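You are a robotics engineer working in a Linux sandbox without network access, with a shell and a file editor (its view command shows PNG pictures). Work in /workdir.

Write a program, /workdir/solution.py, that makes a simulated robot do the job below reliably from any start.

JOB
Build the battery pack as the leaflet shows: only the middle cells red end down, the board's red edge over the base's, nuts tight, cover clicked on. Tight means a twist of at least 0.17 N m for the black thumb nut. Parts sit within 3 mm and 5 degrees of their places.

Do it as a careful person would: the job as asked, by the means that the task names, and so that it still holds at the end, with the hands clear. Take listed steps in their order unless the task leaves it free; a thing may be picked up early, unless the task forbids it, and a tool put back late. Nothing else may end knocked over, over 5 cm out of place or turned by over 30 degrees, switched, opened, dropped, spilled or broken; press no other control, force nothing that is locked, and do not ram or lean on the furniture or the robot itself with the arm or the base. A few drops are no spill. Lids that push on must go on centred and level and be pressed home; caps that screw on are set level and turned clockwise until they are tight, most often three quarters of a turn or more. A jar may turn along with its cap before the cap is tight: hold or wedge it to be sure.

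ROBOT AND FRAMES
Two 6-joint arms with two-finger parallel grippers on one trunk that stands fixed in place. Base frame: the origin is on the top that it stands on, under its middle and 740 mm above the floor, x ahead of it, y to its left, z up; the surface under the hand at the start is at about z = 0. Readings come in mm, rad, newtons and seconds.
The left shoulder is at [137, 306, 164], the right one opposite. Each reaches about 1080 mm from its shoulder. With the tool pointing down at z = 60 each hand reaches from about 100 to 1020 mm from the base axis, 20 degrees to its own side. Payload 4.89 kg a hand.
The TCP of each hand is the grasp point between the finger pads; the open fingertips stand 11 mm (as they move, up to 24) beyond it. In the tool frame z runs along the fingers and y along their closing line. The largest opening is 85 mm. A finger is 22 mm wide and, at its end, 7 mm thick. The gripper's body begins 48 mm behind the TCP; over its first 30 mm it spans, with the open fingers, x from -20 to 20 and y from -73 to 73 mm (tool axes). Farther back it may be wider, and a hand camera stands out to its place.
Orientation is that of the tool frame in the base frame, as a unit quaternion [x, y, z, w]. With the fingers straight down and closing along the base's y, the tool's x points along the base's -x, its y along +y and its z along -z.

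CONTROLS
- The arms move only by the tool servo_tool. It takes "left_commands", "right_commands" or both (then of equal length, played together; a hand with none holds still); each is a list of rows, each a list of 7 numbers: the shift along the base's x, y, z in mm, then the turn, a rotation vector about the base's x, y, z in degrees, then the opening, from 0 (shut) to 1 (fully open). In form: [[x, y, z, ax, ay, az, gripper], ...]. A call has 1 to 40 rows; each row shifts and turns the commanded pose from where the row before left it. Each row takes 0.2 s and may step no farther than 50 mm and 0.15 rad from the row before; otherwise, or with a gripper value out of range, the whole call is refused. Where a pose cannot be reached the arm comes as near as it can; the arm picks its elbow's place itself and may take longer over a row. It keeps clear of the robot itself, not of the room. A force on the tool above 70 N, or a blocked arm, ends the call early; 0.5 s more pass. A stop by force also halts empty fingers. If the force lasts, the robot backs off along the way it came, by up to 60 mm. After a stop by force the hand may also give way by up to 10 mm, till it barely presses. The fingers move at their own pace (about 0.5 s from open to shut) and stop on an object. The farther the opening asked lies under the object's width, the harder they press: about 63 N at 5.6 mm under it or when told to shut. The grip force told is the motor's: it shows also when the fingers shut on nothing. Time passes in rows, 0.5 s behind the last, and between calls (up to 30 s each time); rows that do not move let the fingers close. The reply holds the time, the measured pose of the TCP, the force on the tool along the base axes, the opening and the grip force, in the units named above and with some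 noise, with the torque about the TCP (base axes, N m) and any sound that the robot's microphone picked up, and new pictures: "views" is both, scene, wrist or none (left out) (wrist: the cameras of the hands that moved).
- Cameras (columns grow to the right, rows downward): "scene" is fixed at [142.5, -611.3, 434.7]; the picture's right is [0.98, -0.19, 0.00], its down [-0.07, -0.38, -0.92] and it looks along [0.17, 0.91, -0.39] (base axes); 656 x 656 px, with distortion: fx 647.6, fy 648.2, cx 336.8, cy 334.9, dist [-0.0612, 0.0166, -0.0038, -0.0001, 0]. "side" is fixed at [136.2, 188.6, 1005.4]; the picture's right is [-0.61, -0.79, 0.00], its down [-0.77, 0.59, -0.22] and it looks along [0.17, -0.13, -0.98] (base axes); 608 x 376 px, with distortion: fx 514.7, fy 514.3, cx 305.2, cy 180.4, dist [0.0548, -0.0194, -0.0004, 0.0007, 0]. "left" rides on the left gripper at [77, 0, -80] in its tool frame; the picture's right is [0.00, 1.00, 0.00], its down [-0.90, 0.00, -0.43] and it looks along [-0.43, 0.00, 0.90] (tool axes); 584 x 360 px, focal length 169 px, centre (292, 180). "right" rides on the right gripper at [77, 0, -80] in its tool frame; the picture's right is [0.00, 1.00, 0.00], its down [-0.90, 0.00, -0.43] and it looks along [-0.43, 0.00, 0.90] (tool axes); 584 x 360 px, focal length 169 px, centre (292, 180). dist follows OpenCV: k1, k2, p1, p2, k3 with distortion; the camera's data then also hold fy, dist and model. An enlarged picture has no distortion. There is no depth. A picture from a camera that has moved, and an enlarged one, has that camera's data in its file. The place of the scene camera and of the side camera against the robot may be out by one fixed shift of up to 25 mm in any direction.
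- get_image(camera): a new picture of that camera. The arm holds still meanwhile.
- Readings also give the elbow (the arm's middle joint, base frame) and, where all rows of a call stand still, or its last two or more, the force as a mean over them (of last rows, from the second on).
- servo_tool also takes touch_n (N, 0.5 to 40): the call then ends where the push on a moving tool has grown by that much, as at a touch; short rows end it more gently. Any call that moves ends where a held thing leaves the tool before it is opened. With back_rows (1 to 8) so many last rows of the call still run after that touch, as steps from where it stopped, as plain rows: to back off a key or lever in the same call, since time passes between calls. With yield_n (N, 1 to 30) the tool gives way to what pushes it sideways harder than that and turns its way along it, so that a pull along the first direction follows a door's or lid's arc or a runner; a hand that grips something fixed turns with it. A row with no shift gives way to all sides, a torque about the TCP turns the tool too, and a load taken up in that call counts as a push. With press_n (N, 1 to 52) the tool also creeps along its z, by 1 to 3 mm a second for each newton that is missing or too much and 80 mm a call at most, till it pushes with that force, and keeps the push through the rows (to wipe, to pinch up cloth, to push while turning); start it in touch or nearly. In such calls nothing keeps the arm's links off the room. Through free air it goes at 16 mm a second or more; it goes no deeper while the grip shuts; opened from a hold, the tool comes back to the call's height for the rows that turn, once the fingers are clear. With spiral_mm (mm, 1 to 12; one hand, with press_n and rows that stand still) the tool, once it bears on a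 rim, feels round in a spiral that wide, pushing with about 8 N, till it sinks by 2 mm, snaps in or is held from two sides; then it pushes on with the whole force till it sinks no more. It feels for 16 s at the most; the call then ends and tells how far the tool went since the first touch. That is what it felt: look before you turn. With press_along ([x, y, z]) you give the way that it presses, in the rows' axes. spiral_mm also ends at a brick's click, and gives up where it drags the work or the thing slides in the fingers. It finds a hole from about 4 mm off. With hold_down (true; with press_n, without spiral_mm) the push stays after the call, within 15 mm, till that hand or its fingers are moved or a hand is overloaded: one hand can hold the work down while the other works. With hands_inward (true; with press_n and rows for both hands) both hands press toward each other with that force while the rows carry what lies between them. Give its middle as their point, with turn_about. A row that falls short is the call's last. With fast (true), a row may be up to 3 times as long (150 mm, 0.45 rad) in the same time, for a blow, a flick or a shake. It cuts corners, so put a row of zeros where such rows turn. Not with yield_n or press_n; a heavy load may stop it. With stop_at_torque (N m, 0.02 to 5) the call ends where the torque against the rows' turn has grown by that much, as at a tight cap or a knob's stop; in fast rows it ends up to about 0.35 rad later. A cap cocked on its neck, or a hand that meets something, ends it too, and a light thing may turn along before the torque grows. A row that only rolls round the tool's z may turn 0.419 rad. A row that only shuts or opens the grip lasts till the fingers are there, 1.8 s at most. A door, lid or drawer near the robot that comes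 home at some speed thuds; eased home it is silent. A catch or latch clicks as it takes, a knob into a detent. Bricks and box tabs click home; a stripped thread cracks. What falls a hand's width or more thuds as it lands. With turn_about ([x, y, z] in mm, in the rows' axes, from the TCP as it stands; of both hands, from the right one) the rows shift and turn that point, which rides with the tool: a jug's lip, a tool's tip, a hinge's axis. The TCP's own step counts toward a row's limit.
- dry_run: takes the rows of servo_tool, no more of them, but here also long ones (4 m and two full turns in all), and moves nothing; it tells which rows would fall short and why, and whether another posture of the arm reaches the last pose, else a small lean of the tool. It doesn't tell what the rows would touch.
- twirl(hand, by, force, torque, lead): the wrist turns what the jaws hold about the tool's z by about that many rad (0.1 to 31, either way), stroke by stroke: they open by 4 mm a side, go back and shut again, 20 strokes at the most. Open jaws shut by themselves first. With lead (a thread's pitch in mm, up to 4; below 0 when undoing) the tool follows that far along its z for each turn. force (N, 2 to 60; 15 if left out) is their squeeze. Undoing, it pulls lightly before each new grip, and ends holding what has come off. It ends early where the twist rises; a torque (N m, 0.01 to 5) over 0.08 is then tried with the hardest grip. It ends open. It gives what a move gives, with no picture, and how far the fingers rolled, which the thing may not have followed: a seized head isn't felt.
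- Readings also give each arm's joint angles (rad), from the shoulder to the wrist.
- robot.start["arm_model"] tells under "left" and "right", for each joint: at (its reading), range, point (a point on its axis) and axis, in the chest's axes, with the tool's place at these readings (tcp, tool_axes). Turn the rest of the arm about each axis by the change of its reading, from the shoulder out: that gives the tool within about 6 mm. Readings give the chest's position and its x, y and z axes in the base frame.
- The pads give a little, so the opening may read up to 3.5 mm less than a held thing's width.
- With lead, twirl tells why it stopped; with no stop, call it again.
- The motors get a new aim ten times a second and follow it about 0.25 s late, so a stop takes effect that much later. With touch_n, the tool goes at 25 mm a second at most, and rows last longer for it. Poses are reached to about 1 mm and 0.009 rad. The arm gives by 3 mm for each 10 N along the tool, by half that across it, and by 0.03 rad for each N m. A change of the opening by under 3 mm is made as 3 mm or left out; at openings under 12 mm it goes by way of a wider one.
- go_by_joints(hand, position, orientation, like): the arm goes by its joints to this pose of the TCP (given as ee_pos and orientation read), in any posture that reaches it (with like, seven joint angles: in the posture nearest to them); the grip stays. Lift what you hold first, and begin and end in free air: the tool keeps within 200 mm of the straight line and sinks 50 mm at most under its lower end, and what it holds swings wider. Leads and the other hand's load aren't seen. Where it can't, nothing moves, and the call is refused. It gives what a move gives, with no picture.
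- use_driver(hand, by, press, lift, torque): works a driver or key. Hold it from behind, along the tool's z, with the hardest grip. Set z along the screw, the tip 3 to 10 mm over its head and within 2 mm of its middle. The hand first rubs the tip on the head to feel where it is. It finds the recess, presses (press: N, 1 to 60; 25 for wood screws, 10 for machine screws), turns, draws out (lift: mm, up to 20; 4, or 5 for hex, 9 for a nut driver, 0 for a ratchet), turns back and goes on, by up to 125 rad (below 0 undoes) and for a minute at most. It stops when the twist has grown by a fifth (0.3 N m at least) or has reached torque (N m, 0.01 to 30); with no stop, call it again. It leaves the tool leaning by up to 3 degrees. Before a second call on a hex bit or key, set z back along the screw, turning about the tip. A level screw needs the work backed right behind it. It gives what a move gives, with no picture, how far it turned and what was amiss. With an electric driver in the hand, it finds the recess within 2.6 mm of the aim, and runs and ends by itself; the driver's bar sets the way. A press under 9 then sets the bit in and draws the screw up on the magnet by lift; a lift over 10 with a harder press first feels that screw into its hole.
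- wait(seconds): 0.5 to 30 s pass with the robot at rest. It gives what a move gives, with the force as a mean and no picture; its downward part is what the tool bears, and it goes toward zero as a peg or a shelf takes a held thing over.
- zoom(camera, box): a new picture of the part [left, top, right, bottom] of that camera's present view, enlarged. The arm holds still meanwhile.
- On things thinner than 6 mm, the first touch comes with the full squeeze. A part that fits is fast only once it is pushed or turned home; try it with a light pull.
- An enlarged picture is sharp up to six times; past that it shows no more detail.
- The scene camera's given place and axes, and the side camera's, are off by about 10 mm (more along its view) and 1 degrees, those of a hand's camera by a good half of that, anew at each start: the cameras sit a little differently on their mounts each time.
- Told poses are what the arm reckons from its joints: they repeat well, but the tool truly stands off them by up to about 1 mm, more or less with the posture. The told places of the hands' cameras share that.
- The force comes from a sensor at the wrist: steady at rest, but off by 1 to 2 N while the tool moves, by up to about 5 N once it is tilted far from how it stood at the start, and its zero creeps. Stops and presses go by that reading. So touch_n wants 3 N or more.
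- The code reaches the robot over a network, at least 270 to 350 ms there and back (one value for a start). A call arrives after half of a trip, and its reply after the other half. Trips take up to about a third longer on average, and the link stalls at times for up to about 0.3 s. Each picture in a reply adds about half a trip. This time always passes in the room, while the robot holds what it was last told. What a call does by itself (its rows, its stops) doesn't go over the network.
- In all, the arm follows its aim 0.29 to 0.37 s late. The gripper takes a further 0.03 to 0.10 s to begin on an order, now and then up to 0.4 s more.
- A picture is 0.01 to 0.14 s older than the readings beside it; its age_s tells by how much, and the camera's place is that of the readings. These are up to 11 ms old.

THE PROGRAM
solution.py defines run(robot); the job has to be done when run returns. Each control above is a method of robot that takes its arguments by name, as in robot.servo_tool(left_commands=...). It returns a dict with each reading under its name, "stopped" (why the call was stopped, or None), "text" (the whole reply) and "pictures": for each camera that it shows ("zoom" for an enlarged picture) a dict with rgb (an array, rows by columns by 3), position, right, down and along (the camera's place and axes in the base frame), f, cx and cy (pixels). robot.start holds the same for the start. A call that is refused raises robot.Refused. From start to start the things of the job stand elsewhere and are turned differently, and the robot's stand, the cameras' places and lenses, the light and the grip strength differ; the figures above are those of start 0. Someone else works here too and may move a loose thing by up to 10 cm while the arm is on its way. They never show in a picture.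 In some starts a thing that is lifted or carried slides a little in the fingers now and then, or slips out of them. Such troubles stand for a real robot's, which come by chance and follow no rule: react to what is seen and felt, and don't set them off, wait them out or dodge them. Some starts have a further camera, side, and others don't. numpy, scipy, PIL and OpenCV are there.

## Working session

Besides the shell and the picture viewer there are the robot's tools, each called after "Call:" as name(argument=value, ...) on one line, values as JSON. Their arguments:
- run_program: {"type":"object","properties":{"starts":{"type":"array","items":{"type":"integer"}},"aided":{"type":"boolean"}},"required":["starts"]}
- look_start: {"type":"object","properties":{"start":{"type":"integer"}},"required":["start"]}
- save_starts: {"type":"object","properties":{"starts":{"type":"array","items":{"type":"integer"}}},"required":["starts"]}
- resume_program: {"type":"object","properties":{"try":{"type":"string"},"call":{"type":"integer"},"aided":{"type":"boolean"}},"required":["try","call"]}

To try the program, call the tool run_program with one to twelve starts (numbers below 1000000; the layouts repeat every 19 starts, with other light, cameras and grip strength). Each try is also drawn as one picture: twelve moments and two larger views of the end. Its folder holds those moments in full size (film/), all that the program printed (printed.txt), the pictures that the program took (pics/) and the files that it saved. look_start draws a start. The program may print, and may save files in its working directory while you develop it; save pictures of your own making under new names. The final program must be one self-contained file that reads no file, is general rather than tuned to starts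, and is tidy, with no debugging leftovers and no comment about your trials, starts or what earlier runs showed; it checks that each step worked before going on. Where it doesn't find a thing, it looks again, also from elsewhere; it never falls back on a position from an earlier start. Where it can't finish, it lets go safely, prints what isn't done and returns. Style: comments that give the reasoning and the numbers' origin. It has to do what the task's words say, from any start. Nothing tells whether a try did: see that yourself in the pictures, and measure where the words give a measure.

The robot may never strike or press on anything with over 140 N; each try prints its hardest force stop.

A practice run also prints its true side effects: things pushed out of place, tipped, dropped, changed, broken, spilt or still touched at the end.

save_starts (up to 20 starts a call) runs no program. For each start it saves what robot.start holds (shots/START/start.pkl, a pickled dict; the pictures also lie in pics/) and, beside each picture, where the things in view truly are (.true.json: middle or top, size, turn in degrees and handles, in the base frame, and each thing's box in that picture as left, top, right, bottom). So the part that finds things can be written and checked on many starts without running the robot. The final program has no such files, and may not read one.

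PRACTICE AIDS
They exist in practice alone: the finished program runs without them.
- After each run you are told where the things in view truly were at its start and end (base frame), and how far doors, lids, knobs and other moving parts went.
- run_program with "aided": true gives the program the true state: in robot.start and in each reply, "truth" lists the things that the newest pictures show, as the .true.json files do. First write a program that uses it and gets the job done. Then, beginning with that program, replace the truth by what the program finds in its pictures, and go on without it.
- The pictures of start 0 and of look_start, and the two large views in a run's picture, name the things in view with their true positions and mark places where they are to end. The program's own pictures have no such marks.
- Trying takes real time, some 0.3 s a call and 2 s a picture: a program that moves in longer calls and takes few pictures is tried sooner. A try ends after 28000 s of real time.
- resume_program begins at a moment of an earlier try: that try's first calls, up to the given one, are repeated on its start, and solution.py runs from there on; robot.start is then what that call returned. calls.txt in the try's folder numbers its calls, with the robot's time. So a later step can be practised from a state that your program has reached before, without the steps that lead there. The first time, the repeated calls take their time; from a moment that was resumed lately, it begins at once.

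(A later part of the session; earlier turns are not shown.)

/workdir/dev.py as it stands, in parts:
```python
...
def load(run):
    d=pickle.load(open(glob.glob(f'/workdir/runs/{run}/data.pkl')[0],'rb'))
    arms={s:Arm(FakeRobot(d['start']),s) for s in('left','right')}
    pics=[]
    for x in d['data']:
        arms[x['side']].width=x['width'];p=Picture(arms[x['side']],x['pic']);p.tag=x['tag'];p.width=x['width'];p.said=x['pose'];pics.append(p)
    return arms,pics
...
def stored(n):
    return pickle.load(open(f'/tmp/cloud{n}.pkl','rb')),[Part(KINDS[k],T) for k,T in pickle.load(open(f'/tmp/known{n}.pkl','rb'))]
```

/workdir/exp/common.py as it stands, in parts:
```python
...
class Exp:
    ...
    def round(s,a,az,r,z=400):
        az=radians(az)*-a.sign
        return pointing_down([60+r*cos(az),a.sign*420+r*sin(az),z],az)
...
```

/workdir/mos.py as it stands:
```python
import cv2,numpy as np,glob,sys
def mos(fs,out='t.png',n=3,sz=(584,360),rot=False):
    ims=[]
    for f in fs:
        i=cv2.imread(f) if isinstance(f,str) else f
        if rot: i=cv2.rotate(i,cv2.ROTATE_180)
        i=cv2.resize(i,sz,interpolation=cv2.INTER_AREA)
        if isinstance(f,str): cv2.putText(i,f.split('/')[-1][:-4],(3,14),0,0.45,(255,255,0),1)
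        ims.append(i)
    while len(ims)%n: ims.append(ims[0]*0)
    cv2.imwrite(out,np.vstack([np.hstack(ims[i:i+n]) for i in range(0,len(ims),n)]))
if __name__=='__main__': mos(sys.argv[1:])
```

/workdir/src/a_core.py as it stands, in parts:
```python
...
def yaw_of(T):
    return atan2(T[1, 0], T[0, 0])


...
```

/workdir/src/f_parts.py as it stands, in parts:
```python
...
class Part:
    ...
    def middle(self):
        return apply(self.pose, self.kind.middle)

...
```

```bash
cd /workdir && cat src/f_parts.py
```

```text
# ---------------------------------------------------------------------------------------
# The parts. Each one's frame has its origin in the middle of the face that it is seated
# on, z up and x toward the pack's red end.
# ---------------------------------------------------------------------------------------

CELL_PLACES = [(x, y) for x in (-24, 0, 24) for y in (-17.5, 17.5)]
STUDS = (-47, 47)
STUD_TOP = 89


def base_shape():
    shape = Shape(3)
    shape.box((-69, 69), (-38, 38), (0, 6), "black", 1).box((-61.2, 61.2), (-31.2, 31.2), (6, 13), "black", 1)
    for x in (-24, 0, 24):
        shape.patch((x - 5.1, x + 5.1), (-24.1, 24.1), (13.3, 13.3), Z, None)
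    shape.patch((52.8, 58.9), (-27.1, 27.1), (13.3, 13.3), Z, "red")
    shape.patch((62.8, 68.8), (-33.3, 33.3), (6.3, 6.3), Z, "red")
    for x in STUDS:
        shape.cylinder(2.4, (13, STUD_TOP - 3), None, x, rims=())
    return shape


def holder_shape():
    # The holes' rims show at the foot of their chamfers, 1.1 mm under the faces.
    shape = Shape(3).box((-58, 58), (-29, 29), (0, 18), "white", slack=1.3)
    for z, up in ((16.9, 1), (1.1, -1)):
        for x, y in CELL_PLACES:
            shape.disc(9.35, x, y, z, None, up)
        for x in STUDS:
            shape.disc(2.8, x, 0, z, None, up)
    return shape


def cell_shape():
    shape = Shape(2, is_round=True).cylinder(9, (0, 57), "teal", rims=(-1,)).cylinder(9, (57, 65), "red")
    return shape.disc(3.8, 0, 0, 65, None).disc(7.3, 0, 0, 0, None, -1)


def spacer_shape():
    shape = Shape(1.5, is_round=True).cylinder(7.5, (0, 29), "blue")
    return shape.disc(2.95, 0, 0, 29, None).disc(2.95, 0, 0, 0, None, -1)


def board_shape():
    shape = Shape(2.5).box((-58, 58), (-29, 29), (0, 1.6), "green")
    shape.patch((53, 58), (-27.2, 27.2), (1.7, 1.7), Z, "red")
    for x in STUDS:
        shape.disc(3.3, x, 0, 1.6, None)
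    for x, y in itertools.product((-24, 0, 24), (-22, 22)):
        shape.disc(3, x, y, 1.7, None).patch((x + 8, x + 14), (y - 1.6, y + 1.6), (1.7, 1.7), Z, None)
    shape.box((-27, -5), (-11, 11), (1.6, 13), "white").box((5, 27), (-11, 11), (1.6, 13), "black")
    for y in MODULE_PINS:
        shape.disc(1.3, -16, y, 13, None)
    for y in FUSE_BLADES:
        shape.patch((14.15, 17.85), (y - 4, y + 4), (13, 13), Z, None)
    return shape


def nut_shape():
    shape = Shape(1.5, is_round=True).cylinder(6, (0, 7), "black", rims=(-1,)).cylinder(12.5, (7, 16), "black")
    return shape.disc(2.8, 0, 0, 16, None).disc(2.8, 0, 0, 0, None, -1)


MODULE_PINS, FUSE_BLADES, PIN_LENGTH = (6, -1.5, -6), (-4.7, 4.7), 7


def module_shape():
    shape = Shape(1.2).box((-7, 7), (-13, 13), (0, 14), "purple", 0.8)
    for y in MODULE_PINS:
        shape.cylinder(0.75, (-PIN_LENGTH, 0), None, 0, y, rims=())
    return shape


def fuse_shape():
    shape = Shape(1).box((-2.75, 2.75), (-9.5, 9.5), (0, 13), "yellow", 0.6)
    for y in FUSE_BLADES:
        shape.box((-0.4, 0.4), (y - 2.6, y + 2.6), (-PIN_LENGTH, 0), None)
    return shape


def cover_shape():
    shape = Shape(4).box((-65, 65), (-35, 35), (0, 111), "orange", 3)
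    shape.box((-34, 34), (-7, 7), (111, 131), "grey", 3)
    return shape.patch((-42, 42), (-35.1, -35.1), (41, 80), -Y, "grey")


class Kind:
    """A sort of part.

    paints: the colours by which it is first picked out. rests: the turns from upright in
    which it can lie. symmetry: how many turns about its z look alike, 0 for a round part.
    props: the heights and tilts (degrees) at which it may be borne, and play: how far off
    these it may be."""

    def __init__(self, name, shape, paints, rests, symmetry, props=((0, 0),), play=(0.7, 0.7)):
        self.name, self.shape, self.paints, self.symmetry = name, shape, paints, symmetry
        self.props, self.play = props, play
        self.skin = np.vstack([solid.skin(4) for solid in shape.solids])
        self.middle = (self.skin.min(axis=0) + self.skin.max(axis=0)) / 2
        self.radius = norm(self.skin - self.middle, axis=1).max()
        painted = shape.spots[np.isin(shape.colours, paints), 0]
        self.blot = (painted.min(axis=0) + painted.max(axis=0)) / 2 * [symmetry > 0, symmetry > 0, 1]
        self.blot_width = np.sqrt(np.ptp(painted[:, :2], axis=0).prod())
        self.rests = []      # poses on the bench, with the blot of paint over the origin
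        for rotvec in rests:
            T = turn(rotvec) @ shift(*-self.blot)
            self.rests.append(shift(z=-apply(T, self.skin)[:, 2].min()) @ T)

    def yaws(self, rest, count):
        """Turns about the vertical, 1/count of a round apart, without those that look alike."""
        repeats = (self.symmetry or count) if abs(rest[2, 2]) > 0.9 else 1
        return np.arange(max(1, count // repeats)) * 2 * pi / count


UPRIGHT, OVER = 0 * X, pi * X
BASE = Kind("base", base_shape(), ["red"], [UPRIGHT], 1)
HOLDER = Kind("holder", holder_shape(), ["white"], [UPRIGHT], 2)
# Cells stand on the bench or 6 mm higher in their rack; the board may lean on its cradle.
CELL = Kind("cell", cell_shape(), ["teal", "red"], [UPRIGHT, OVER, pi / 2 * Y], 0, [(0, 0), (6, 0)])
SPACER = Kind("spacer", spacer_shape(), ["blue"], [UPRIGHT, pi / 2 * Y], 0)
BOARD = Kind("board", board_shape(), ["green"], [UPRIGHT], 1, [(0, 0), (14, 0), (11, 10), (11, -10)], (6, 8))
NUT = Kind("nut", nut_shape(), ["black"], [UPRIGHT, OVER], 0)
MODULE = Kind("module", module_shape(), ["purple"], [pi / 2 * Y, -pi / 2 * Y, OVER], 1)
FUSE = Kind("fuse", fuse_shape(), ["yellow"], [pi / 2 * Y], 2)
COVER = Kind("cover", cover_shape(), ["orange"], [UPRIGHT, -pi / 2 * X, pi / 2 * X], 1)
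NEEDED = {COVER: 1, BOARD: 1, HOLDER: 2, CELL: 6, BASE: 1, SPACER: 2, MODULE: 1, FUSE: 1, NUT: 2}


class Part:
    """One real part and where it is thought to be."""

    def __init__(self, kind, pose):
        self.kind, self.pose = kind, pose

    @property
    def middle(self):
        return apply(self.pose, self.kind.middle)

    @property
    def skin(self):
        return apply(self.pose, self.kind.skin)

    @property
    def solids(self):
        return [solid.moved(self.pose) for solid in self.kind.shape.solids]

    def distance(self, points):
        return np.min([solid.distance(points) for solid in self.solids], axis=0)

    def overlaps(self, other):
        distance = norm(self.middle - other.middle)
        if distance > self.kind.radius + other.kind.radius:
            return False
        return distance < 12 or min(self.distance(other.skin).min(), other.distance(self.skin).min()) < -3
```

```bash
cd /workdir && cat src/g_find.py exp/common.py exp/collect.py dev.py build.py
```

```text
# ---------------------------------------------------------------------------------------
# Finding parts: by paint first, then by shape
# ---------------------------------------------------------------------------------------

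BENCH_CORNER, BENCH_SIZE = np.array([-60, -480]), np.array([700, 1080])
RACK_TOP = 24


def on_grid(picture, image, z, step, outside=0):
    """An image of the picture's size, laid on a level grid over the bench."""
    rows, columns = (BENCH_SIZE / step).astype(int)
    return cv2.warpPerspective(image, picture.from_plane(z, BENCH_CORNER, step), (columns, rows),
                               flags=cv2.INTER_LINEAR | cv2.WARP_INVERSE_MAP, borderValue=(outside,) * 3)


def paint_of(picture, kind):
    return np.max([picture.likeness(colour) for colour in kind.paints], axis=0)


def paint_places(pictures, kind, step=3.0):
    """The points where the pictures agree best on a blot of the kind's paint, best first.

    Drawings on the leaflets have the same paints, but shift from view to view."""
    heights = sorted({round(apply(rest, kind.blot)[2] + kind.props[-1][0]) for rest in kind.rests})
    blur, layers = kind.blot_width / 4 / step, []
    for z in heights:
        votes = sum(on_grid(p, paint_of(p, kind), z, step) for p in pictures)
        views = sum(on_grid(p, np.ones(p.rgb.shape[:2], np.float32), z, step) for p in pictures)
        share = (votes / (views + 0.5)).astype(np.float32)
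        layers.append(cv2.GaussianBlur(share, (0, 0), blur) - cv2.GaussianBlur(share, (0, 0), 3 * blur))
    best = np.max(layers, axis=0)
    peaks = (best == ndimage.maximum_filter(best, int(4 * blur) + 3)) & (best > 0.02)
    points = np.c_[BENCH_CORNER + step * np.argwhere(peaks), np.take(heights, np.argmax(layers, axis=0)[peaks])]
    return points[np.argsort(-best[peaks])]


def best_views(pictures, kind, place, count=5):
    """The pictures that show the most of the kind's paint round a point, and the share of
    those that ought to show it that do."""
    reach = kind.blot_width * np.linspace(-0.5, 0.5, 7)
    points = lattice(reach, reach, [0]) + place
    pictures = [p for p in pictures if in_sight(p, points, ()).mean() > 0.75]
    if not pictures:
        return [], 0
    paints = np.array([sample(paint_of(p, kind), p.project(points)[None]).mean() for p in pictures])
    good = [pictures[i] for i in np.argsort(-paints) if paints[i] > 0.35 * paints.max()]
    return good[:count], len(good) / (len(pictures) + 0.5)


def racked(kind, poses):
    """Whether cells at these poses stand in the rack, which hides their feet."""
    return (kind is CELL) & (abs(apply(poses, kind.middle)[..., 2] - 38.5) < 3)


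def hiding(kind, T):
    x, y, _ = T[:3, 3]
    return [block((x - 25, x + 25), (y - 25, y + 25), (0, RACK_TOP))] if racked(kind, T) else []


def paint_support(pictures, kind, poses):
    """For each pose, how well the spots that face the cameras have their colours (-1 to 1).

    A spot that shows another of the part's colours counts against the pose: that tells a
    cell's ends apart, and the board's."""
    shape = kind.shape
    colours, total, weights = sorted(set(shape.colours)), 0, 1e-6
    floor = RACK_TOP * racked(kind, poses)[:, None] - 1
    for colour in colours:
        spots = shape.spots[shape.colours == colour]
        spots = spots[np.random.default_rng(0).permutation(len(spots))[:120]]
        points, normals = (spots[:, i] @ poses[:, :3, :3].transpose(0, 2, 1) for i in (0, 1))
        points = points + poses[:, None, :3, 3]
        found, facing = 0, 1e-6
        for picture in pictures:
            rivals = [picture.likeness(other) for other in colours if other != colour]
            image = picture.likeness(colour) - (np.max(rivals, axis=0) * 0.6 if rivals else 0)
            faces = (unit(picture.camera[:3, 3] - points) * normals).sum(axis=2) - 0.1
            faces = np.maximum(faces, 0) * (points[..., 2] > floor)
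            found = found + (sample(image, picture.project(points)) * faces).sum(axis=1)
            facing = facing + faces.sum(axis=1)
        weight = np.sqrt(facing * np.sum(shape.colours == colour) / len(spots))
        total, weights = total + weight * found / facing, weights + weight
    return total / weights


def resting_prior(kind, T):
    """A part may lie anywhere, but its height and tilt are known within its play."""
    drop, tilt = kind.play
    return Prior(T, [10, 10, drop], [tilt, tilt, 20])


def guesses_by_paint(pictures, kind, place):
    """Poses near a place that fit the paint: all ways of resting climb toward it."""
    lying = [(turn(Z * yaw) @ shift(z=z) @ turn(Y * radians(tilt)) @ rest, number)
             for number, rest in enumerate(kind.rests) for z, tilt in kind.props for yaw in kind.yaws(rest, 16)]
    guesses, ways = shift(*place[:2]) @ np.array([T for T, _ in lying]), np.array([way for _, way in lying])
    for step in (0.4, 0.25, 0.25, 0.12, 0.12, 0.06, 0.06, 0.03):
        tries = [shift(*xy * step * kind.radius) @ guesses for xy in lattice([0, -1, 1], [0, -1, 1])]
        pivots = np.array([shift(*point) for point in apply(guesses, kind.blot)])
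        tries += [pivots @ turn(Z * angle) @ inv(pivots) @ guesses for angle in (-step, step)]
        tries = np.stack(tries, axis=1)
        support = paint_support(pictures, kind, tries.reshape(-1, 4, 4)).reshape(len(tries), -1)
        guesses, support = tries[np.arange(len(tries)), support.argmax(axis=1)], support.max(axis=1)
        order = np.argsort(-support)
        rank = np.array([np.sum(ways[order[:i]] == ways[number]) for i, number in enumerate(order)])
        keep = order[(rank == 0) | (rank < 16) & (support[order] > support.max() - 0.15 - step)]
        guesses, ways, support = guesses[keep], ways[keep], support[keep]
    distinct = []
    for T, way in zip(guesses[support > 0.25], ways):
        if all(apart(T, other)[0] > 3 or apart(T, other)[1] > 0.25 for other, _ in distinct):
            if sum(way == other for _, other in distinct) < 4:
                distinct.append((T, way))
    return [T for T, _ in distinct]


def locate(pictures, kind, place, others=()):
    """The pose near a point that explains the pictures best, and its merit: the shares of
    edges met and of paint found, and half the share of views that agree (2.5 at most)."""
    pictures, agreement = best_views(pictures, kind, place)
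    reach = np.clip(kind.radius / 15, 1.5, 4)
    reaches, best = (reach, 0.6 * reach, 0.3 * reach, 0.5), (0, None, None)

    def judged(T, share, guess):
        return share + paint_support(pictures, kind, T[None])[0] + agreement / 2, T, guess
    for guess in guesses_by_paint(pictures, kind, place) if pictures else []:
        result = fit(pictures, kind.shape, resting_prior(kind, guess), reaches, [*others, *hiding(kind, guess)])
        best = max(best, judged(*result, guess), key=lambda result: result[0])
    merit, T, guess = best
    if merit > 1.1:
        result = shaken_fit(pictures, kind.shape, resting_prior(kind, guess), reaches,
                            [reach, reach, 0, 0, 0, 0.07], 8, [*others, *hiding(kind, guess)], T)
        merit, T, _ = judged(*result, guess)
    return merit, T


def find(pictures, kind, count, known, least=1.5):
    """Up to so many parts of a kind that are none of the known parts, the surest first."""
    places, found = paint_places(pictures, kind), []
    for part in known:
        places = places[part.distance(places) > 2]
    for place in places[:2 * count + 5]:
        near = [part.solids[0] for part in known if norm(part.middle - place) < 200]
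        merit, T = locate(pictures, kind, place, near)
        if merit > least:
            found.append((merit, Part(kind, T)))
    parts = []
    for merit, part in sorted(found, key=lambda pair: -pair[0]):
        part.merit = merit
        if not any(part.overlaps(other) for other in [*known, *parts]):
            parts.append(part)
    return parts[:count]


# ---------------------------------------------------------------------------------------
# Everything else on the bench, as a cloud of points
# ---------------------------------------------------------------------------------------

def edge_heights(pictures, heights, step):
    """For each pixel of each picture, the number of the height at which the pictures' edges
    agree best when they are laid on a level plane, and how well they agree there."""
    levels = [np.log(picture.smooth + 25) for picture in pictures]
    best = np.zeros((len(pictures), *PICTURE_SIZE[::-1]), np.float32)
    layer = np.zeros(best.shape, np.uint8)
    grid = tuple((BENCH_SIZE / step).astype(int))
    for number, z in enumerate(heights):
        total, views = np.zeros((*grid, 6), np.float32), np.zeros(grid, np.float32)
        for picture, level in zip(pictures, levels):
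            laid = on_grid(picture, level, z, step, np.nan)
            left, top, width, height = cv2.boundingRect(np.uint8(np.isfinite(laid[..., 0])))
            if min(width, height) > 3:
                window = np.s_[top:top + height, left:left + width]
                slopes = np.dstack([cv2.Sobel(laid[window], -1, *order, scale=1 / 8) for order in ((1, 0), (0, 1))])
                strength = np.sqrt(np.einsum("ijk,ijk->ij", slopes, slopes) + 0.06 ** 2)
                total[window] += np.nan_to_num(slopes / strength[..., None])
                views[window] += np.isfinite(strength)
        agreement = np.sqrt(np.einsum("ijk,ijk->ij", total, total)) / (views + 2) * np.float32(1 - z / 2000)
        for i, picture in enumerate(pictures):
            seen = cv2.warpPerspective(agreement, picture.from_plane(z, BENCH_CORNER, step), tuple(PICTURE_SIZE))
            layer[i][seen > best[i]] = number
            best[i] = np.maximum(best[i], seen)
    return layer, best


def strange_edges(picture, parts):
    """The picture's edge pixels that belong to none of the known parts."""
    edges = cv2.Canny(cv2.GaussianBlur(picture.rgb, (0, 0), 1), 25, 50, L2gradient=True)
    for solid in (solid for part in parts for solid in part.solids):
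        hull = cv2.convexHull(np.int32(np.clip(picture.project(solid.skin(12)), -3000, 3000)))
        cv2.fillConvexPoly(edges, hull, 0)
        cv2.polylines(edges, [hull], True, 0, 7)
    return edges > 0


def relief(pictures, parts, step=2.0):
    """Points on the edges of whatever else stands on the bench.

    A point counts if four pictures put an edge there, and their cameras don't stand in one
    line: an edge that runs along such a line would fit at any height."""
    heights = np.r_[np.arange(0, 60, 3.0), np.arange(60, 200, 4.0)]
    layer, agreement = edge_heights(pictures, heights, step)
    eyes = np.array([picture.camera[:3, 3] for picture in pictures])
    voters = np.zeros((len(heights), *(BENCH_SIZE / step).astype(int)), np.uint64)      # a bit for each picture
    cells, points = [], []
    for i, (picture, eye) in enumerate(zip(pictures, eyes)):
        v, u = np.nonzero(strange_edges(picture, parts) & (agreement[i] > 0.45))
        rays = apply(picture.camera, np.c_[(np.c_[u, v] - picture.centre) / picture.f, np.ones(len(u))]) - eye
        points.append(eye + rays * ((heights[layer[i][v, u]] - eye[2]) / rays[:, 2])[:, None])
        place = np.round((points[-1][:, :2] - BENCH_CORNER) / step).astype(int)
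        cells.append(np.c_[layer[i][v, u], place])
        for offset in lattice([-1, 0, 1], [0, 1], [0, 1]).astype(int):
            voters[tuple(np.clip(cells[-1] + offset, 0, np.array(voters.shape) - 1).T)] |= np.uint64(1 << i)
    bits = voters[tuple(np.clip(np.vstack(cells), 0, np.array(voters.shape) - 1).T)]
    groups, group_of = np.unique(bits, return_inverse=True)
    members = (groups[:, None] >> np.arange(len(pictures), dtype=np.uint64)) & np.uint64(1) > 0
    sound = np.array([row.sum() >= 4 and np.linalg.eigvalsh(np.cov(eyes[row, :2].T))[0] > 30 ** 2 for row in members])
    points = np.vstack(points)[sound[group_of]]
    points = np.unique(np.round(points[points[:, 2] > 5] / 3), axis=0) * 3
    for part in parts:
        points = points[part.distance(points) > 4]
    return points[KDTree(points).query_ball_point(points, 8, return_length=True) >= 6]


import pickle
class Exp:
    def __init__(s,robot):
        s.robot=robot; s.arms={k:Arm(robot,k) for k in ('left','right')}; s.data=[]; s.truth={}
        s.note(robot.start)
    def note(s,r):
        t=r.get('truth') or []
        for x in (t['things'] if isinstance(t,dict) else t): s.truth[(x['name'],tuple(x['centre']))]=x
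    def go(s,a,*Ts):
        way=[];q=a.q;A=a.aim
        for T in Ts:
            w=a.line(A,q,T)
            if w is None: print('no ik',a.side,T[:3,3].round()); return False
            way+=w;A,q=w[-1]
        if not a.clear_of_robot([w[0] for w in way]):
            print('cannot',a.side,T[:3,3].round()); return False
        ok=a.follow([w[0] for w in way])
        if not ok: print('failed',a.stopped,apart(a.pose,T),[l for l in a.text.split('\n') if 'short' in l or 'lean' in l])
        return ok
    def round(s,a,az,r,z=400):
        az=radians(az)*-a.sign
        return pointing_down([60+r*cos(az),a.sign*420+r*sin(az),z],az)
    def park(s,a):
        return s.go(a,placed(a.aim,[*a.aim[:2,3],max(330,a.aim[2,3])]),s.round(a,40,400),s.round(a,80,310),s.round(a,115,310),s.round(a,150,400))
    def unpark(s,a):
        return s.go(a,s.round(a,115,310),s.round(a,80,310),s.round(a,40,400))
    def shot(s,a,tag,box):
        r=s.robot.zoom(camera=a.side,box=box); s.note(r)
        s.data.append(dict(tag=tag,side=a.side,pic=r['pictures']['zoom'],pose=a.pose,width=a.width))
    def at(s,a,tag,p,k):
        l=apply(inv(a.pose@a.told_mount),p);u,v=169.4*l[:2]/l[2]+[292,180]
        w,h=round(292/k),round(180/k);u=int(np.clip(u,w,584-w));v=int(np.clip(v,h,360-h))
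        s.shot(a,tag,[u-w,v-h,u+w,v+h])
    def view(s,cam,yaw,lean=0):
        T=pointing_down([0,0,0],yaw)@turn(Y*lean)
        return placed(T,np.array(cam)-T[:3,:3]@[77,0,-80])
    def save(s):
        pickle.dump(dict(data=s.data,start=dict(s.robot.start),truth=s.truth),open('data.pkl','wb'))
def run(robot):
    e=Exp(robot);L,R=e.arms['left'],e.arms['right'];cal={}
    def park(a):
        for q6 in(a.q[5],0):
            q=np.radians([50,0,25,25,90,0]);q[5]=np.clip(q6,-2.8,2.8);q[4]=radians(90)
            T=a.forward(q)[0]
            if e.go(a,placed(a.aim,[*a.aim[:2,3],max(330,a.aim[2,3])]),placed(a.aim,[330,a.sign*200,420]),T): return print('parked',T[:3,3].round(),T[:3,2].round(2),a.q)
    for a in(L,R): print(a.side,calibrate(a),a.camera_error[:3,3]);cal[a.side]=a.camera_error
    def survey(a,loop):
        e.go(a,placed(a.aim,[330,a.sign*200,420]))
        for yaw,pts in((0,loop),(radians(150)*-a.sign,loop[::-1])):
            for x,y in pts:
                if e.go(a,pointing_down([x,y,270],yaw)): e.shot(a,'survey',[110,0,475,225])
    park(R)
    survey(L,[(450,460),(450,330),(450,190),(320,210),(320,380)])
    park(L)
    survey(R,[(450,50),(450,-100),(450,-250),(450,-380),(310,-290),(310,-130),(310,40),(170,240),(170,90),(170,-50),(170,-200)])
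    e.save();pickle.dump(cal,open('cal.pkl','wb'))
import glob,pickle,sys,numpy as np,cv2
exec(''.join(open(f).read() for f in sorted(glob.glob('/workdir/src/*.py'))))
from mos import mos
class FakeRobot:
    def __init__(s,start): s.start=start
def load(run):
    d=pickle.load(open(glob.glob(f'/workdir/runs/{run}/data.pkl')[0],'rb'))
    arms={s:Arm(FakeRobot(d['start']),s) for s in('left','right')}
    pics=[]
    for x in d['data']:
        arms[x['side']].width=x['width'];p=Picture(arms[x['side']],x['pic']);p.tag=x['tag'];p.width=x['width'];p.said=x['pose'];pics.append(p)
    return arms,pics
np.set_printoptions(precision=2,suppress=True,linewidth=170)

def draw(p,items,k=1,others=()):
    im=cv2.resize(p.rgb[...,::-1],None,fx=k,fy=k,interpolation=cv2.INTER_CUBIC)
    for shape,T in items:
        m=EdgeMatch(p,shape,T,0.5,others)
        for u,f,o in zip(p.project(apply(T,m.local)),m.found,m.offsets):
            cv2.circle(im,tuple(int(v) for v in ((u+.5)*k-.5)*8),int(6*k**.5),(0,255,0) if f and abs(o)<1 else (255,0,255),-1,cv2.LINE_AA,3)
    return im
def ortho(p,T,xs,ys,s):
    x,y=np.meshgrid(np.arange(*xs,s),np.arange(*ys,s)[::-1])
    return sample(p.rgb,p.project(apply(T,np.dstack([x,y,0*x]))))[...,::-1].copy()
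def dims(P,build,par,prior,rounds=4,reach=(2,1.2,.8,.5),fixed=(),each=False):
    par=dict(par);T=prior.T
    for rc in reach:
        T,sc=fit(P,build(**par),prior,(max(rc,1),rc),T=T)
        Ts=[fit([p],build(**par),Prior(T,[.3,.3,.1],[.1,.1,.2]),(rc,))[0] if each else T for p in P]
        def cost(par):
            sh=build(**par);c=[]
            for p,t in zip(P,Ts):
                m=EdgeMatch(p,sh,t,rc);s=max(.6,.4*rc*m.px_per_mm)
                c.extend(np.where(m.found,1-1/(1+(m.offsets/s)**2),1))
            return np.mean(c)
        for k in par:
            if k in fixed: continue
            ds=np.linspace(-rc,rc,11);cs=np.array([cost({**par,k:par[k]+d}) for d in ds]);i=int(np.clip(cs.argmin(),2,8))
            a=np.polyfit(ds[i-2:i+3],cs[i-2:i+3],2);par[k]+=np.clip(-a[1]/2/a[0],ds[i-1],ds[i+1]) if a[0]>0 else ds[cs.argmin()]
    T,sc=fit(P,build(**par),prior,(.5,),T=T)
    print({k:round(float(v),2) for k,v in par.items()},'T',T[:3,3],np.degrees(rotvec_of(T)),'score %.2f'%sc)
    return par,T
import inspect
def defaults(f): return {k:v.default for k,v in inspect.signature(f).parameters.items()}

def survey_of(n):
    r=glob.glob(f'/workdir/runs/01[12]_start{n}')[0]
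    arms,pics=load(r.split('/')[-1])
    cal=pickle.load(open(r+'/cal.pkl','rb'))
    for a in arms.values(): a.camera_error=cal[a.side]
    truth=list(pickle.load(open(r+'/data.pkl','rb'))['truth'].values())
    return arms,pics,truth

import json
def file_pic(path):
    d=json.load(open(path+'.json'));d['rgb']=cv2.imread(path+'.png')[...,::-1].copy();return d

KINDS={k.name:k for k in NEEDED}
def crops(pics,kind,T,n=4,size=220,k=3):
    out=[]
    for p in best_views(pics,kind,apply(T,kind.blot))[0][:n]:
        im=draw(p,[(kind.shape,T)],k);c=p.project(apply(T,kind.middle))*k
        r=int(max(60,1.3*k*kind.radius*p.f/norm(T[:3,3]-p.camera[:3,3])))
        out.append(cv2.resize(cv2.getRectSubPix(im,(2*r,2*r),tuple(map(float,c))),(size,size),interpolation=cv2.INTER_AREA))
    return out+[np.zeros((size,size,3),np.uint8)]*(n-len(out))

def cloud_image(cl,known):
    im=np.zeros((700,1080,3),np.uint8)
    for p in known:
        for x,y,z in p.skin: im[int(np.clip(639-x,0,699)),int(np.clip(599-y,0,1079))]=140
    cl=cl[np.argsort(cl[:,2])];col=cv2.applyColorMap(np.uint8(np.clip(np.sqrt(cl[:,2]/200),0,1)*255)[:,None],cv2.COLORMAP_TURBO)[:,0]
    for (x,y,z),c in zip(cl,col): cv2.circle(im,(int(599-y),int(639-x)),2,tuple(map(int,c)),-1)
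    return im
def stored(n):
    return pickle.load(open(f'/tmp/cloud{n}.pkl','rb')),[Part(KINDS[k],T) for k,T in pickle.load(open(f'/tmp/known{n}.pkl','rb'))]
import sys,glob
src=''.join(open(f).read() for f in sorted(glob.glob('/workdir/src/*.py')))
for extra in sys.argv[1:]: src+='\n\n'+open(extra).read()
open('/workdir/solution.py','w').write(src.rstrip()+'\n')
```

View /workdir/start0/pics/000_scene.png

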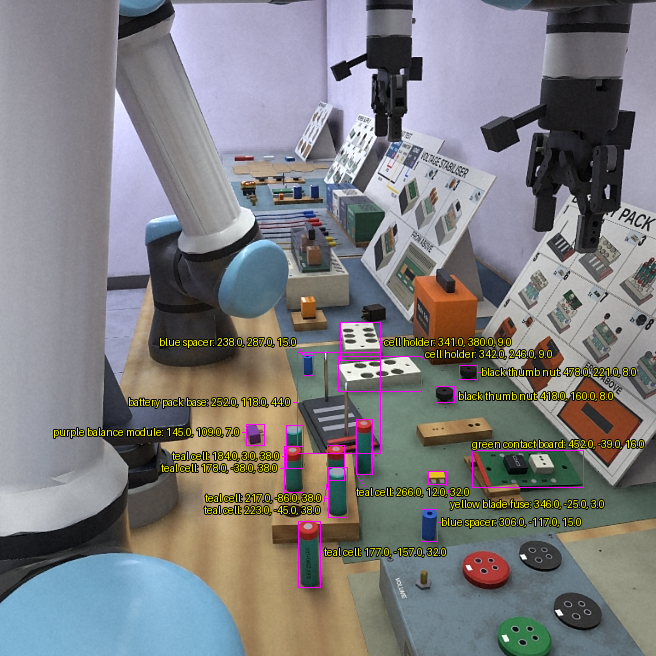

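```bash
cd /workdir && cat t1.py t3.py; ls /tmp/*.pkl | head -50; ls runs; python - <<'E'
import json
d=json.load(open('/workdir/shots/0/pics/000_scene.true.json')) if False else None
import glob
print(glob.glob('/workdir/shots/0/*'),glob.glob('/workdir/shots/0/pics/*'))
E
```

```text
from dev import *
import time
names={'battery pack base':BASE,'cell holder':HOLDER,'teal cell':CELL,'blue spacer':SPACER,'black thumb nut':NUT,'orange pack cover':COVER,'green contact board':BOARD,'yellow blade fuse':FUSE,'purple balance module':MODULE}
def mid(k,T):
    return apply(T,(k.skin.min(0)+k.skin.max(0))/2)
for n in map(int,sys.argv[1:]):
    arms,pics,truth=survey_of(n);known=[];t0=time.time();line=[]
    for k,c in NEEDED.items():
        tr=[t for t in truth if names.get(t['name']) is k];out=[]
        ps=find(pics,k,c+1,known,.9);known+=ps[:c]
        for j,p in enumerate(ps):
            T=p.pose;e=[mid(k,T)-t['centre'] for t in tr] or [mid(k,T)];i=np.argmin(norm(e,axis=1))
            tilt=np.degrees(np.arccos(T[2,2]));s=f'{p.merit:.2f}'
            if j>=c: s=f'({s})'
            elif not tr or norm(e[i])>100: s+=f' at {mid(k,T).round()} t{tilt:.0f}'
            else:
                dy=(np.degrees(yaw_of(T))-tr[i]["yaw"]+90)%(360/k.symmetry)-90 if k in(BASE,BOARD,HOLDER,COVER) else 0
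                if norm(e[i])>2 or abs(tilt-tr[i]['tilt'])>2.5 or abs(dy)>2: s+=f' BAD e{e[i].round(1)} t{tilt-tr[i]["tilt"]:.0f} y{dy:.0f}'
            out.append(s)
        if len(ps)<c: out.append('MISSING')
        line.append(k.name+' '+' '.join(out))
    print(n,f'{time.time()-t0:.0f}s',' | '.join(line),flush=True)
    pickle.dump([(p.kind.name,p.pose) for p in known],open(f'/tmp/known{n}.pkl','wb'))
    t0=time.time();cl=relief(pics,known);pickle.dump(cl,open(f'/tmp/cloud{n}.pkl','wb'));print('   cloud',len(cl),f'{time.time()-t0:.0f}s')
from dev import *
ims=[]
for a in sys.argv[1:]:
    n,name,idx=a.split(',');n=int(n);idx=int(idx)
    arms,pics,truth=survey_of(n)
    T=[T for k,T in pickle.load(open(f'/tmp/known{n}.pkl','rb')) if k==name][idx]
    ims+=crops(pics,KINDS[name],T,n=5,size=350)
mos(ims,'t.png',n=5,sz=(350,350))
/tmp/cloud19.pkl
/tmp/cloud20.pkl
/tmp/cloud21.pkl
/tmp/cloud22.pkl
/tmp/cloud23.pkl
/tmp/cloud24.pkl
/tmp/cloud25.pkl
/tmp/cloud26.pkl
/tmp/cloud27.pkl
/tmp/cloud28.pkl
/tmp/cloud29.pkl
/tmp/cloud30.pkl
/tmp/cloud31.pkl
/tmp/cloud32.pkl
/tmp/cloud33.pkl
/tmp/cloud34.pkl
/tmp/cloud35.pkl
/tmp/cloud36.pkl
/tmp/cloud37.pkl
/tmp/known19.pkl
/tmp/known20.pkl
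/tmp/known21.pkl
/tmp/known22.pkl
/tmp/known23.pkl
/tmp/known24.pkl
/tmp/known25.pkl
/tmp/known26.pkl
/tmp/known27.pkl
/tmp/known28.pkl
/tmp/known29.pkl
/tmp/known30.pkl
/tmp/known31.pkl
/tmp/known32.pkl
/tmp/known33.pkl
/tmp/known34.pkl
/tmp/known35.pkl
/tmp/known36.pkl
/tmp/known37.pkl
003_start0
004_start0
005_start0
006_start0
007_start7
008_start2
009_start0
009_start1
009_start5
009_start7
010_start14
010_start5
011_start19
011_start20
011_start21
011_start22
011_start23
011_start24
011_start25
011_start26
011_start27
011_start28
012_start29
012_start30
012_start31
012_start32
012_start33
012_start34
012_start35
012_start36
012_start37
['/workdir/shots/0/start.pkl', '/workdir/shots/0/pics'] ['/workdir/shots/0/pics/000_scene.png', '/workdir/shots/0/pics/000_left.json', '/workdir/shots/0/pics/000_left.png', '/workdir/shots/0/pics/000_side.true.json', '/workdir/shots/0/pics/000_scene.json', '/workdir/shots/0/pics/000_scene.true.json', '/workdir/shots/0/pics/000_right.true.json', '/workdir/shots/0/pics/000_right.png', '/workdir/shots/0/pics/000_left.true.json', '/workdir/shots/0/pics/000_side.json', '/workdir/shots/0/pics/000_right.json', '/workdir/shots/0/pics/000_side.png']
```

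```bash
cd /workdir && python - <<'E'
import json,pickle
d=json.load(open('/workdir/shots/0/pics/000_side.true.json'))
print(type(d), d.keys() if isinstance(d,dict) else len(d))
for t in (d['things'] if isinstance(d,dict) else d): print(t)
s=pickle.load(open('shots/0/start.pkl','rb'));print(s.keys());print(s['text'][:3000])
E
ls runs/012_start29; head -c 1500 runs/012_start29/calls.txt; cat runs/012_start29/printed.txt
```

```text
<class 'dict'> dict_keys(['time_s', 'things'])
{'name': 'battery pack base', 'centre': [252.0, 118.0, 44.0], 'size': [138.0, 76.0, 89.0], 'yaw': -84.0, 'tilt': 0, 'foot_top_z': [0.0, 89.0], 'box': [254, 183, 331, 258]}
{'name': 'cell holder', 'centre': [342.0, 246.0, 9.0], 'size': [116.0, 58.0, 18.0], 'yaw': -176.0, 'tilt': 0, 'foot_top_z': [0.0, 18.0], 'box': [182, 191, 243, 256]}
{'name': 'cell holder', 'centre': [341.0, 380.0, 9.0], 'size': [116.0, 58.0, 18.0], 'yaw': 83.0, 'tilt': 0, 'foot_top_z': [0.0, 18.0], 'box': [119, 237, 190, 295]}
{'name': 'teal cell', 'centre': [178.0, -38.0, 38.0], 'size': [18.0, 18.0, 65.0], 'yaw': 82.0, 'tilt': 0, 'foot_top_z': [6.0, 71.0], 'box': [375, 191, 389, 206]}
{'name': 'teal cell', 'centre': [184.0, 3.0, 38.0], 'size': [18.0, 18.0, 65.0], 'yaw': 152.0, 'tilt': 180, 'foot_top_z': [6.0, 71.0], 'box': [356, 202, 369, 216]}
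{'name': 'teal cell', 'centre': [177.0, -157.0, 32.0], 'size': [18.0, 18.0, 65.0], 'yaw': -12.0, 'tilt': 0, 'foot_top_z': [0.0, 65.0], 'box': [419, 155, 437, 172]}
{'name': 'teal cell', 'centre': [266.0, 12.0, 32.0], 'size': [18.0, 18.0, 65.0], 'yaw': -156.0, 'tilt': 0, 'foot_top_z': [0.0, 65.0], 'box': [327, 171, 338, 187]}
{'name': 'teal cell', 'centre': [217.0, -86.0, 38.0], 'size': [18.0, 18.0, 65.0], 'yaw': 2.0, 'tilt': 180, 'foot_top_z': [6.0, 71.0], 'box': [381, 160, 395, 175]}
{'name': 'teal cell', 'centre': [223.0, -45.0, 38.0], 'size': [18.0, 18.0, 65.0], 'yaw': 72.0, 'tilt': 0, 'foot_top_z': [6.0, 71.0], 'box': [363, 170, 376, 185]}
{'name': 'blue spacer', 'centre': [238.0, 287.0, 15.0], 'size': [15.0, 15.0, 29.0], 'yaw': 85.0, 'tilt': 0, 'foot_top_z': [0.0, 29.0], 'box': [221, 275, 231, 284]}
{'name': 'blue spacer', 'centre': [306.0, -117.0, 15.0], 'size': [15.0, 15.0, 29.0], 'yaw': 15.0, 'tilt': 0, 'foot_top_z': [0.0, 29.0], 'box': [365, 123, 374, 134]}
{'name': 'green contact board', 'centre': [452.0, -39.0, 16.0], 'size': [116.0, 58.0, 13.0], 'yaw': 176.0, 'tilt': 10, 'foot_top_z': [0.0, 31.0], 'box': [268, 70, 323, 126]}
{'name': 'black thumb nut', 'centre': [418.0, 160.0, 8.0], 'size': [25.0, 25.0, 16.0], 'yaw': 79.0, 'tilt': 0, 'foot_top_z': [0.0, 16.0], 'box': [219, 160, 232, 173]}
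{'name': 'black thumb nut', 'centre': [478.0, 221.0, 8.0], 'size': [25.0, 25.0, 16.0], 'yaw': -55.0, 'tilt': 0, 'foot_top_z': [0.0, 16.0], 'box': [176, 155, 190, 168]}
{'name': 'yellow blade fuse', 'centre': [346.0, -25.0, 3.0], 'size': [6.0, 19.0, 20.0], 'yaw': -99.0, 'tilt': 90, 'foot_top_z': [0.0, 6.0], 'box': [315, 137, 327, 148]}
{'name': 'purple balance module', 'centre': [145.0, 109.0, 7.0], 'size': [14.0, 26.0, 21.0], 'yaw': 10.0, 'tilt': 90, 'foot_top_z': [0.0, 14.0], 'box': [324, 255, 339, 270]}
dict_keys(['stopped', 'text', 'time_s', 'left_ee_pos', 'left_orientation', 'left_wrist_force', 'left_moment', 'left_grip_width', 'left_grasp_force', 'left_joint angles', 'left_elbow', 'right_ee_pos', 'right_orientation', 'right_wrist_force', 'right_moment', 'right_grip_width', 'right_grasp_force', 'right_joint angles', 'right_elbow', 'chest position', 'chest axes', 'pictures', 'arm_model'])
time_s: 0.0
left_ee_pos: [414.0, 497.5, 339.6]
left_orientation: [0.0, 1.0, 0.0, 0.0]
left_wrist_force: [0.0, 0.0, 0.0]
left_moment: [0.0, 0.0, 0.0]
left_grip_width: 85.2
left_grasp_force: 0.0
left_joint angles: [-0.593, -0.372, 0.0, 1.888, 1.515, 1.571, -0.593]
left_elbow: [-64.0, 327.9, 559.8]
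right_ee_pos: [474.8, -10.7, 285.4]
right_orientation: [0.0, 1.0, 0.0, 0.0]
right_wrist_force: [0.0, 0.0, 0.0]
right_moment: [0.0, 0.0, 0.0]
right_grip_width: 85.2
right_grasp_force: 0.0
right_joint angles: [0.546, 0.187, 0.0, 1.524, 1.71, 1.571, 0.546]
right_elbow: [124.1, -373.0, 582.0]
chest position: [0.1, -0.0, 164.0]
chest axes: [[1.0, 0.0, 0.0], [0.0, 1.0, 0.0], [0.0, 0.0, 1.0]]
cal.pkl
calls.txt
data.pkl
film
film.png
pics
printed.txt
solution.py
1 0.2 s zoom
2 0.9 s zoom
3 1.3 s zoom
4 1.8 s zoom
5 2.5 s zoom
6 2.9 s zoom
7 3.4 s dry_run
8 8.2 s servo_tool
9 8.5 s dry_run
10 11.9 s servo_tool
11 12.2 s dry_run
12 15.6 s servo_tool
13 16.0 s zoom
14 16.4 s dry_run
15 18.6 s servo_tool
16 18.9 s zoom
17 19.4 s dry_run
18 21.6 s servo_tool
19 21.9 s zoom
20 22.3 s dry_run
21 24.5 s servo_tool
22 24.8 s zoom
23 25.3 s dry_run
24 27.8 s servo_tool
25 28.2 s zoom
26 28.6 s dry_run
27 34.8 s servo_tool
28 35.1 s zoom
29 35.5 s dry_run
30 38.1 s servo_tool
31 38.4 s zoom
32 38.9 s dry_run
33 41.1 s servo_tool
34 41.4 s zoom
35 41.9 s dry_run
36 44.1 s servo_tool
37 44.5 s zoom
38 44.9 s dry_run
39 49.9 s servo_tool
40 50.2 s dry_run
41 53.6 s servo_tool
42 53.9 s dry_run
43 56.9 s servo_tool
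44 57.2 s zoom
45 57.7 s dry_run
46 59.9 s servo_tool
47 60.2 s zoom
48 60.6 s dry_run
49 62.8 s servo_tool
50 63.1 s zoom
51 63.6 s dry_run
52 65.7 s servo_tool
53 66.0 s zoom
54 66.5 s dry_run
55 69.1 s servo_tool
56 69.4 s zoom
57 69.9 s dry_run
58 72.0 s servo_tool
59 72.3 s zoom
60 72.8 s dry_run
61 75.4 s servo_tool
62 75.7 s zoom
63 76.1 s dry_run
64 79.1 s servo_tool
65 79.4 s zoom
66 79.9 s dry_run
67 82.1 s servo_tool
68 82.3 s zoom
69 82.8 s dry_run
70 85.0 s servo_tool
71 85.3 s zoom
72 85.8 s dry_run
73 88.0 s servo_tool
74 88.3 s zoom
75 89.0 s dry_run
76 95.3 s servo_tool
77 95.6 s zoom
78 96.0 s dry_run
79 98.2 s servo_tool
80 98.5 s zoom
81 99.0 s dry_run
82 101.2 s servo_tool
83 101.5 s zoom
84 102.0 s dry_run
85 104.2 left 0.9924812030075187 [-5.50676579  3.20341684 -9.06859406]
right 1.0 [-0.48888342 -3.46178668  4.83784391]
parked [ 128. -131.  702.] [-0. -0. -1.] [ 0.871 -0.005  0.445  0.442  1.569  0.223]
no ik left [450. 460. 270.]
parked [128. 130. 702.] [-0.  0. -1.] [ 0.876  0.005  0.429  0.431  1.569 -2.724]
```

```bash
cd /workdir && python - <<'E'
from dev import *
for n in range(19,38):
    cl,kn=stored(n)
    b=[p for p in kn if p.kind is BASE][0]
    print(n%19,'base',b.pose[:2,3].round(),round(np.degrees(yaw_of(b.pose))),' '.join(f"{p.kind.name[:3]}({p.middle[0]:.0f},{p.middle[1]:.0f})" for p in kn if p.kind is not BASE))
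E
```

```text
0 base [253. 119.] -84 cov(475,339) boa(452,-39) hol(342,246) hol(341,380) cel(178,-157) cel(224,-44) cel(266,12) cel(178,-37) cel(218,-86) cel(184,4) spa(238,288) spa(307,-117) mod(145,109) fus(346,-24) nut(418,160) nut(478,222)
1 base [219.  76.] 6 cov(478,249) boa(430,-98) hol(318,299) hol(170,257) cel(320,-58) cel(196,-176) cel(277,-103) cel(273,-61) cel(323,-100) cel(325,-141) spa(325,102) spa(183,-130) mod(455,138) fus(478,69) nut(347,161) nut(406,97)
2 base [149. 151.] 85 cov(466,303) boa(432,-107) hol(321,293) hol(193,297) cel(326,-76) cel(280,-116) cel(280,-75) cel(91,-114) cel(326,-118) cel(324,-159) spa(280,102) spa(191,29) mod(241,85) fus(174,-81) nut(320,169) nut(318,79)
3 base [215.  13.] -179 cov(411,244) boa(402,-172) hol(117,262) hol(288,161) cel(240,-87) cel(249,-128) cel(19,-188) cel(203,-138) cel(257,-170) cel(194,-97) spa(207,187) spa(182,114) mod(107,-127) fus(318,-237) nut(316,62) nut(424,104)
4 base [290.  74.] -87 cov(461,255) boa(412,-133) hol(283,260) hol(122,90) cel(281,-92) cel(324,-48) cel(327,-90) cel(329,-132) cel(196,-231) cel(278,-50) spa(220,54) spa(199,-90) mod(63,-87) fus(433,123) nut(492,54) nut(385,80)
5 base [173. 217.] 46 cov(446,402) boa(406,67) hol(364,395) hol(233,414) cel(270,50) cel(316,50) cel(316,91) cel(188,35) cel(315,8) cel(270,92) spa(308,379) spa(363,-48) mod(132,89) fus(492,132) nut(307,154) nut(368,243)
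6 base [224.  55.] 2 cov(461,242) boa(471,-136) hol(339,172) hol(247,303) cel(315,-59) cel(269,-101) cel(315,-101) cel(84,-60) cel(315,-143) cel(270,-59) spa(328,263) spa(152,139) mod(470,144) fus(364,-37) nut(424,80) nut(479,95)
7 base [141.  27.] -141 cov(400,242) boa(418,-90) hol(277,168) hol(189,277) cel(260,-44) cel(280,-174) cel(234,-177) cel(237,-219) cel(231,-135) cel(283,-216) spa(268,-7) spa(122,-106) mod(167,-214) fus(409,-264) nut(338,85) nut(399,99)
8 base [206.   2.] -177 cov(468,166) boa(426,-186) hol(378,113) hol(291,170) cel(334,-26) cel(316,-200) cel(270,-200) cel(265,-290) cel(316,-242) cel(270,-158) spa(307,52) spa(122,139) mod(118,-72) fus(478,-316) nut(376,-26) nut(433,14)
9 base [216. 134.] 102 cov(439,250) boa(432,-97) hol(54,175) hol(262,313) cel(341,-62) cel(295,-60) cel(170,-190) cel(293,-102) cel(338,-103) cel(337,-145) spa(369,-207) spa(200,-38) mod(148,-50) fus(232,-132) nut(346,103) nut(362,202)
10 base [234.  76.] -90 cov(412,272) boa(423,-167) hol(73,257) hol(217,230) cel(285,-141) cel(255,-45) cel(226,-88) cel(182,-94) cel(233,-129) cel(175,-53) spa(366,80) spa(138,122) mod(445,-67) fus(94,63) nut(322,138) nut(329,203)
11 base [235. 222.] -92 cov(414,468) boa(378,-14) hol(46,235) hol(296,423) cel(220,50) cel(397,231) cel(266,50) cel(125,-9) cel(267,7) cel(220,92) spa(353,229) spa(151,211) mod(69,122) fus(418,100) nut(447,273) nut(345,280)
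12 base [232. 100.] 89 cov(420,277) boa(399,-4) hol(235,303) hol(70,200) cel(266,-8) cel(220,-50) cel(266,-50) cel(266,-93) cel(220,-9) cel(78,-2) spa(155,149) spa(141,28) mod(371,-146) fus(330,245) nut(426,82) nut(310,174)
13 base [218.  54.] -3 cov(483,215) boa(452,-188) hol(316,255) hol(175,197) cel(312,-189) cel(361,-85) cel(267,-183) cel(125,-88) cel(272,-141) cel(307,-230) spa(288,-58) spa(251,-90) mod(313,140) fus(415,-89) nut(425,17) nut(444,108)
14 base [246. -32.] -178 cov(463,145) boa(404,-231) hol(143,88) hol(289,121) cel(302,-158) cel(266,-209) cel(311,-199) cel(132,-184) cel(257,-167) cel(319,-240) spa(347,-10) spa(177,-189) mod(150,-311) fus(484,-170) nut(389,136) nut(404,291)
15 base [182. 117.] -145 cov(459,260) boa(430,-153) hol(328,166) hol(177,284) cel(317,-47) cel(280,-97) cel(325,-88) cel(271,-56) cel(111,-61) cel(333,-128) spa(406,132) spa(214,-182) mod(327,-199) fus(162,-28) nut(426,69) nut(450,153)
16 base [267.  67.] -92 cov(460,268) boa(479,-140) hol(363,245) hol(257,257) cel(350,-84) cel(306,-73) cel(293,-112) cel(338,-124) cel(325,-166) cel(191,-101) spa(382,62) spa(162,22) mod(159,102) fus(470,68) nut(422,128) nut(491,128)
17 base [234.  46.] 33 cov(483,262) boa(468,-130) hol(347,257) hol(187,283) cel(298,-140) cel(293,-99) cel(79,-87) cel(342,-92) cel(343,-135) cel(349,-177) spa(241,-97) spa(477,66) mod(187,-174) fus(257,182) nut(365,75) nut(436,87)
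18 base [285.  59.] -80 cov(463,248) boa(440,-69) hol(338,217) hol(151,56) cel(314,-74) cel(276,-123) cel(133,-79) cel(269,-81) cel(321,-115) cel(327,-157) spa(442,-221) spa(182,171) mod(400,-183) fus(56,-99) nut(497,42) nut(457,126)
```

```bash
cd /workdir && python - <<'E'
from mos import mos
import glob
fs=['shots/0/pics/000_side.png','shots/0/pics/000_right.png']+sorted(glob.glob('runs/012_start31/film/*'))[2:12:3]
print(fs)
mos(fs,'t.png',n=3,sz=(620,500))
E
cat mos.py; cat runs/012_start31/../012_start31/calls.txt | tail -2
```

```text
['shots/0/pics/000_side.png', 'shots/0/pics/000_right.png', 'runs/012_start31/film/02_23s.png', 'runs/012_start31/film/05_64s.png', 'runs/012_start31/film/08_96s.png', 'runs/012_start31/film/11_129s.png']
import cv2,numpy as np,glob,sys
def mos(fs,out='t.png',n=3,sz=(584,360),rot=False):
    ims=[]
    for f in fs:
        i=cv2.imread(f) if isinstance(f,str) else f
        if rot: i=cv2.rotate(i,cv2.ROTATE_180)
        i=cv2.resize(i,sz,interpolation=cv2.INTER_AREA)
        if isinstance(f,str): cv2.putText(i,f.split('/')[-1][:-4],(3,14),0,0.45,(255,255,0),1)
        ims.append(i)
    while len(ims)%n: ims.append(ims[0]*0)
    cv2.imwrite(out,np.vstack([np.hstack(ims[i:i+n]) for i in range(0,len(ims),n)]))
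if __name__=='__main__': mos(sys.argv[1:])
106 127.9 s servo_tool
107 128.2 s zoom
```

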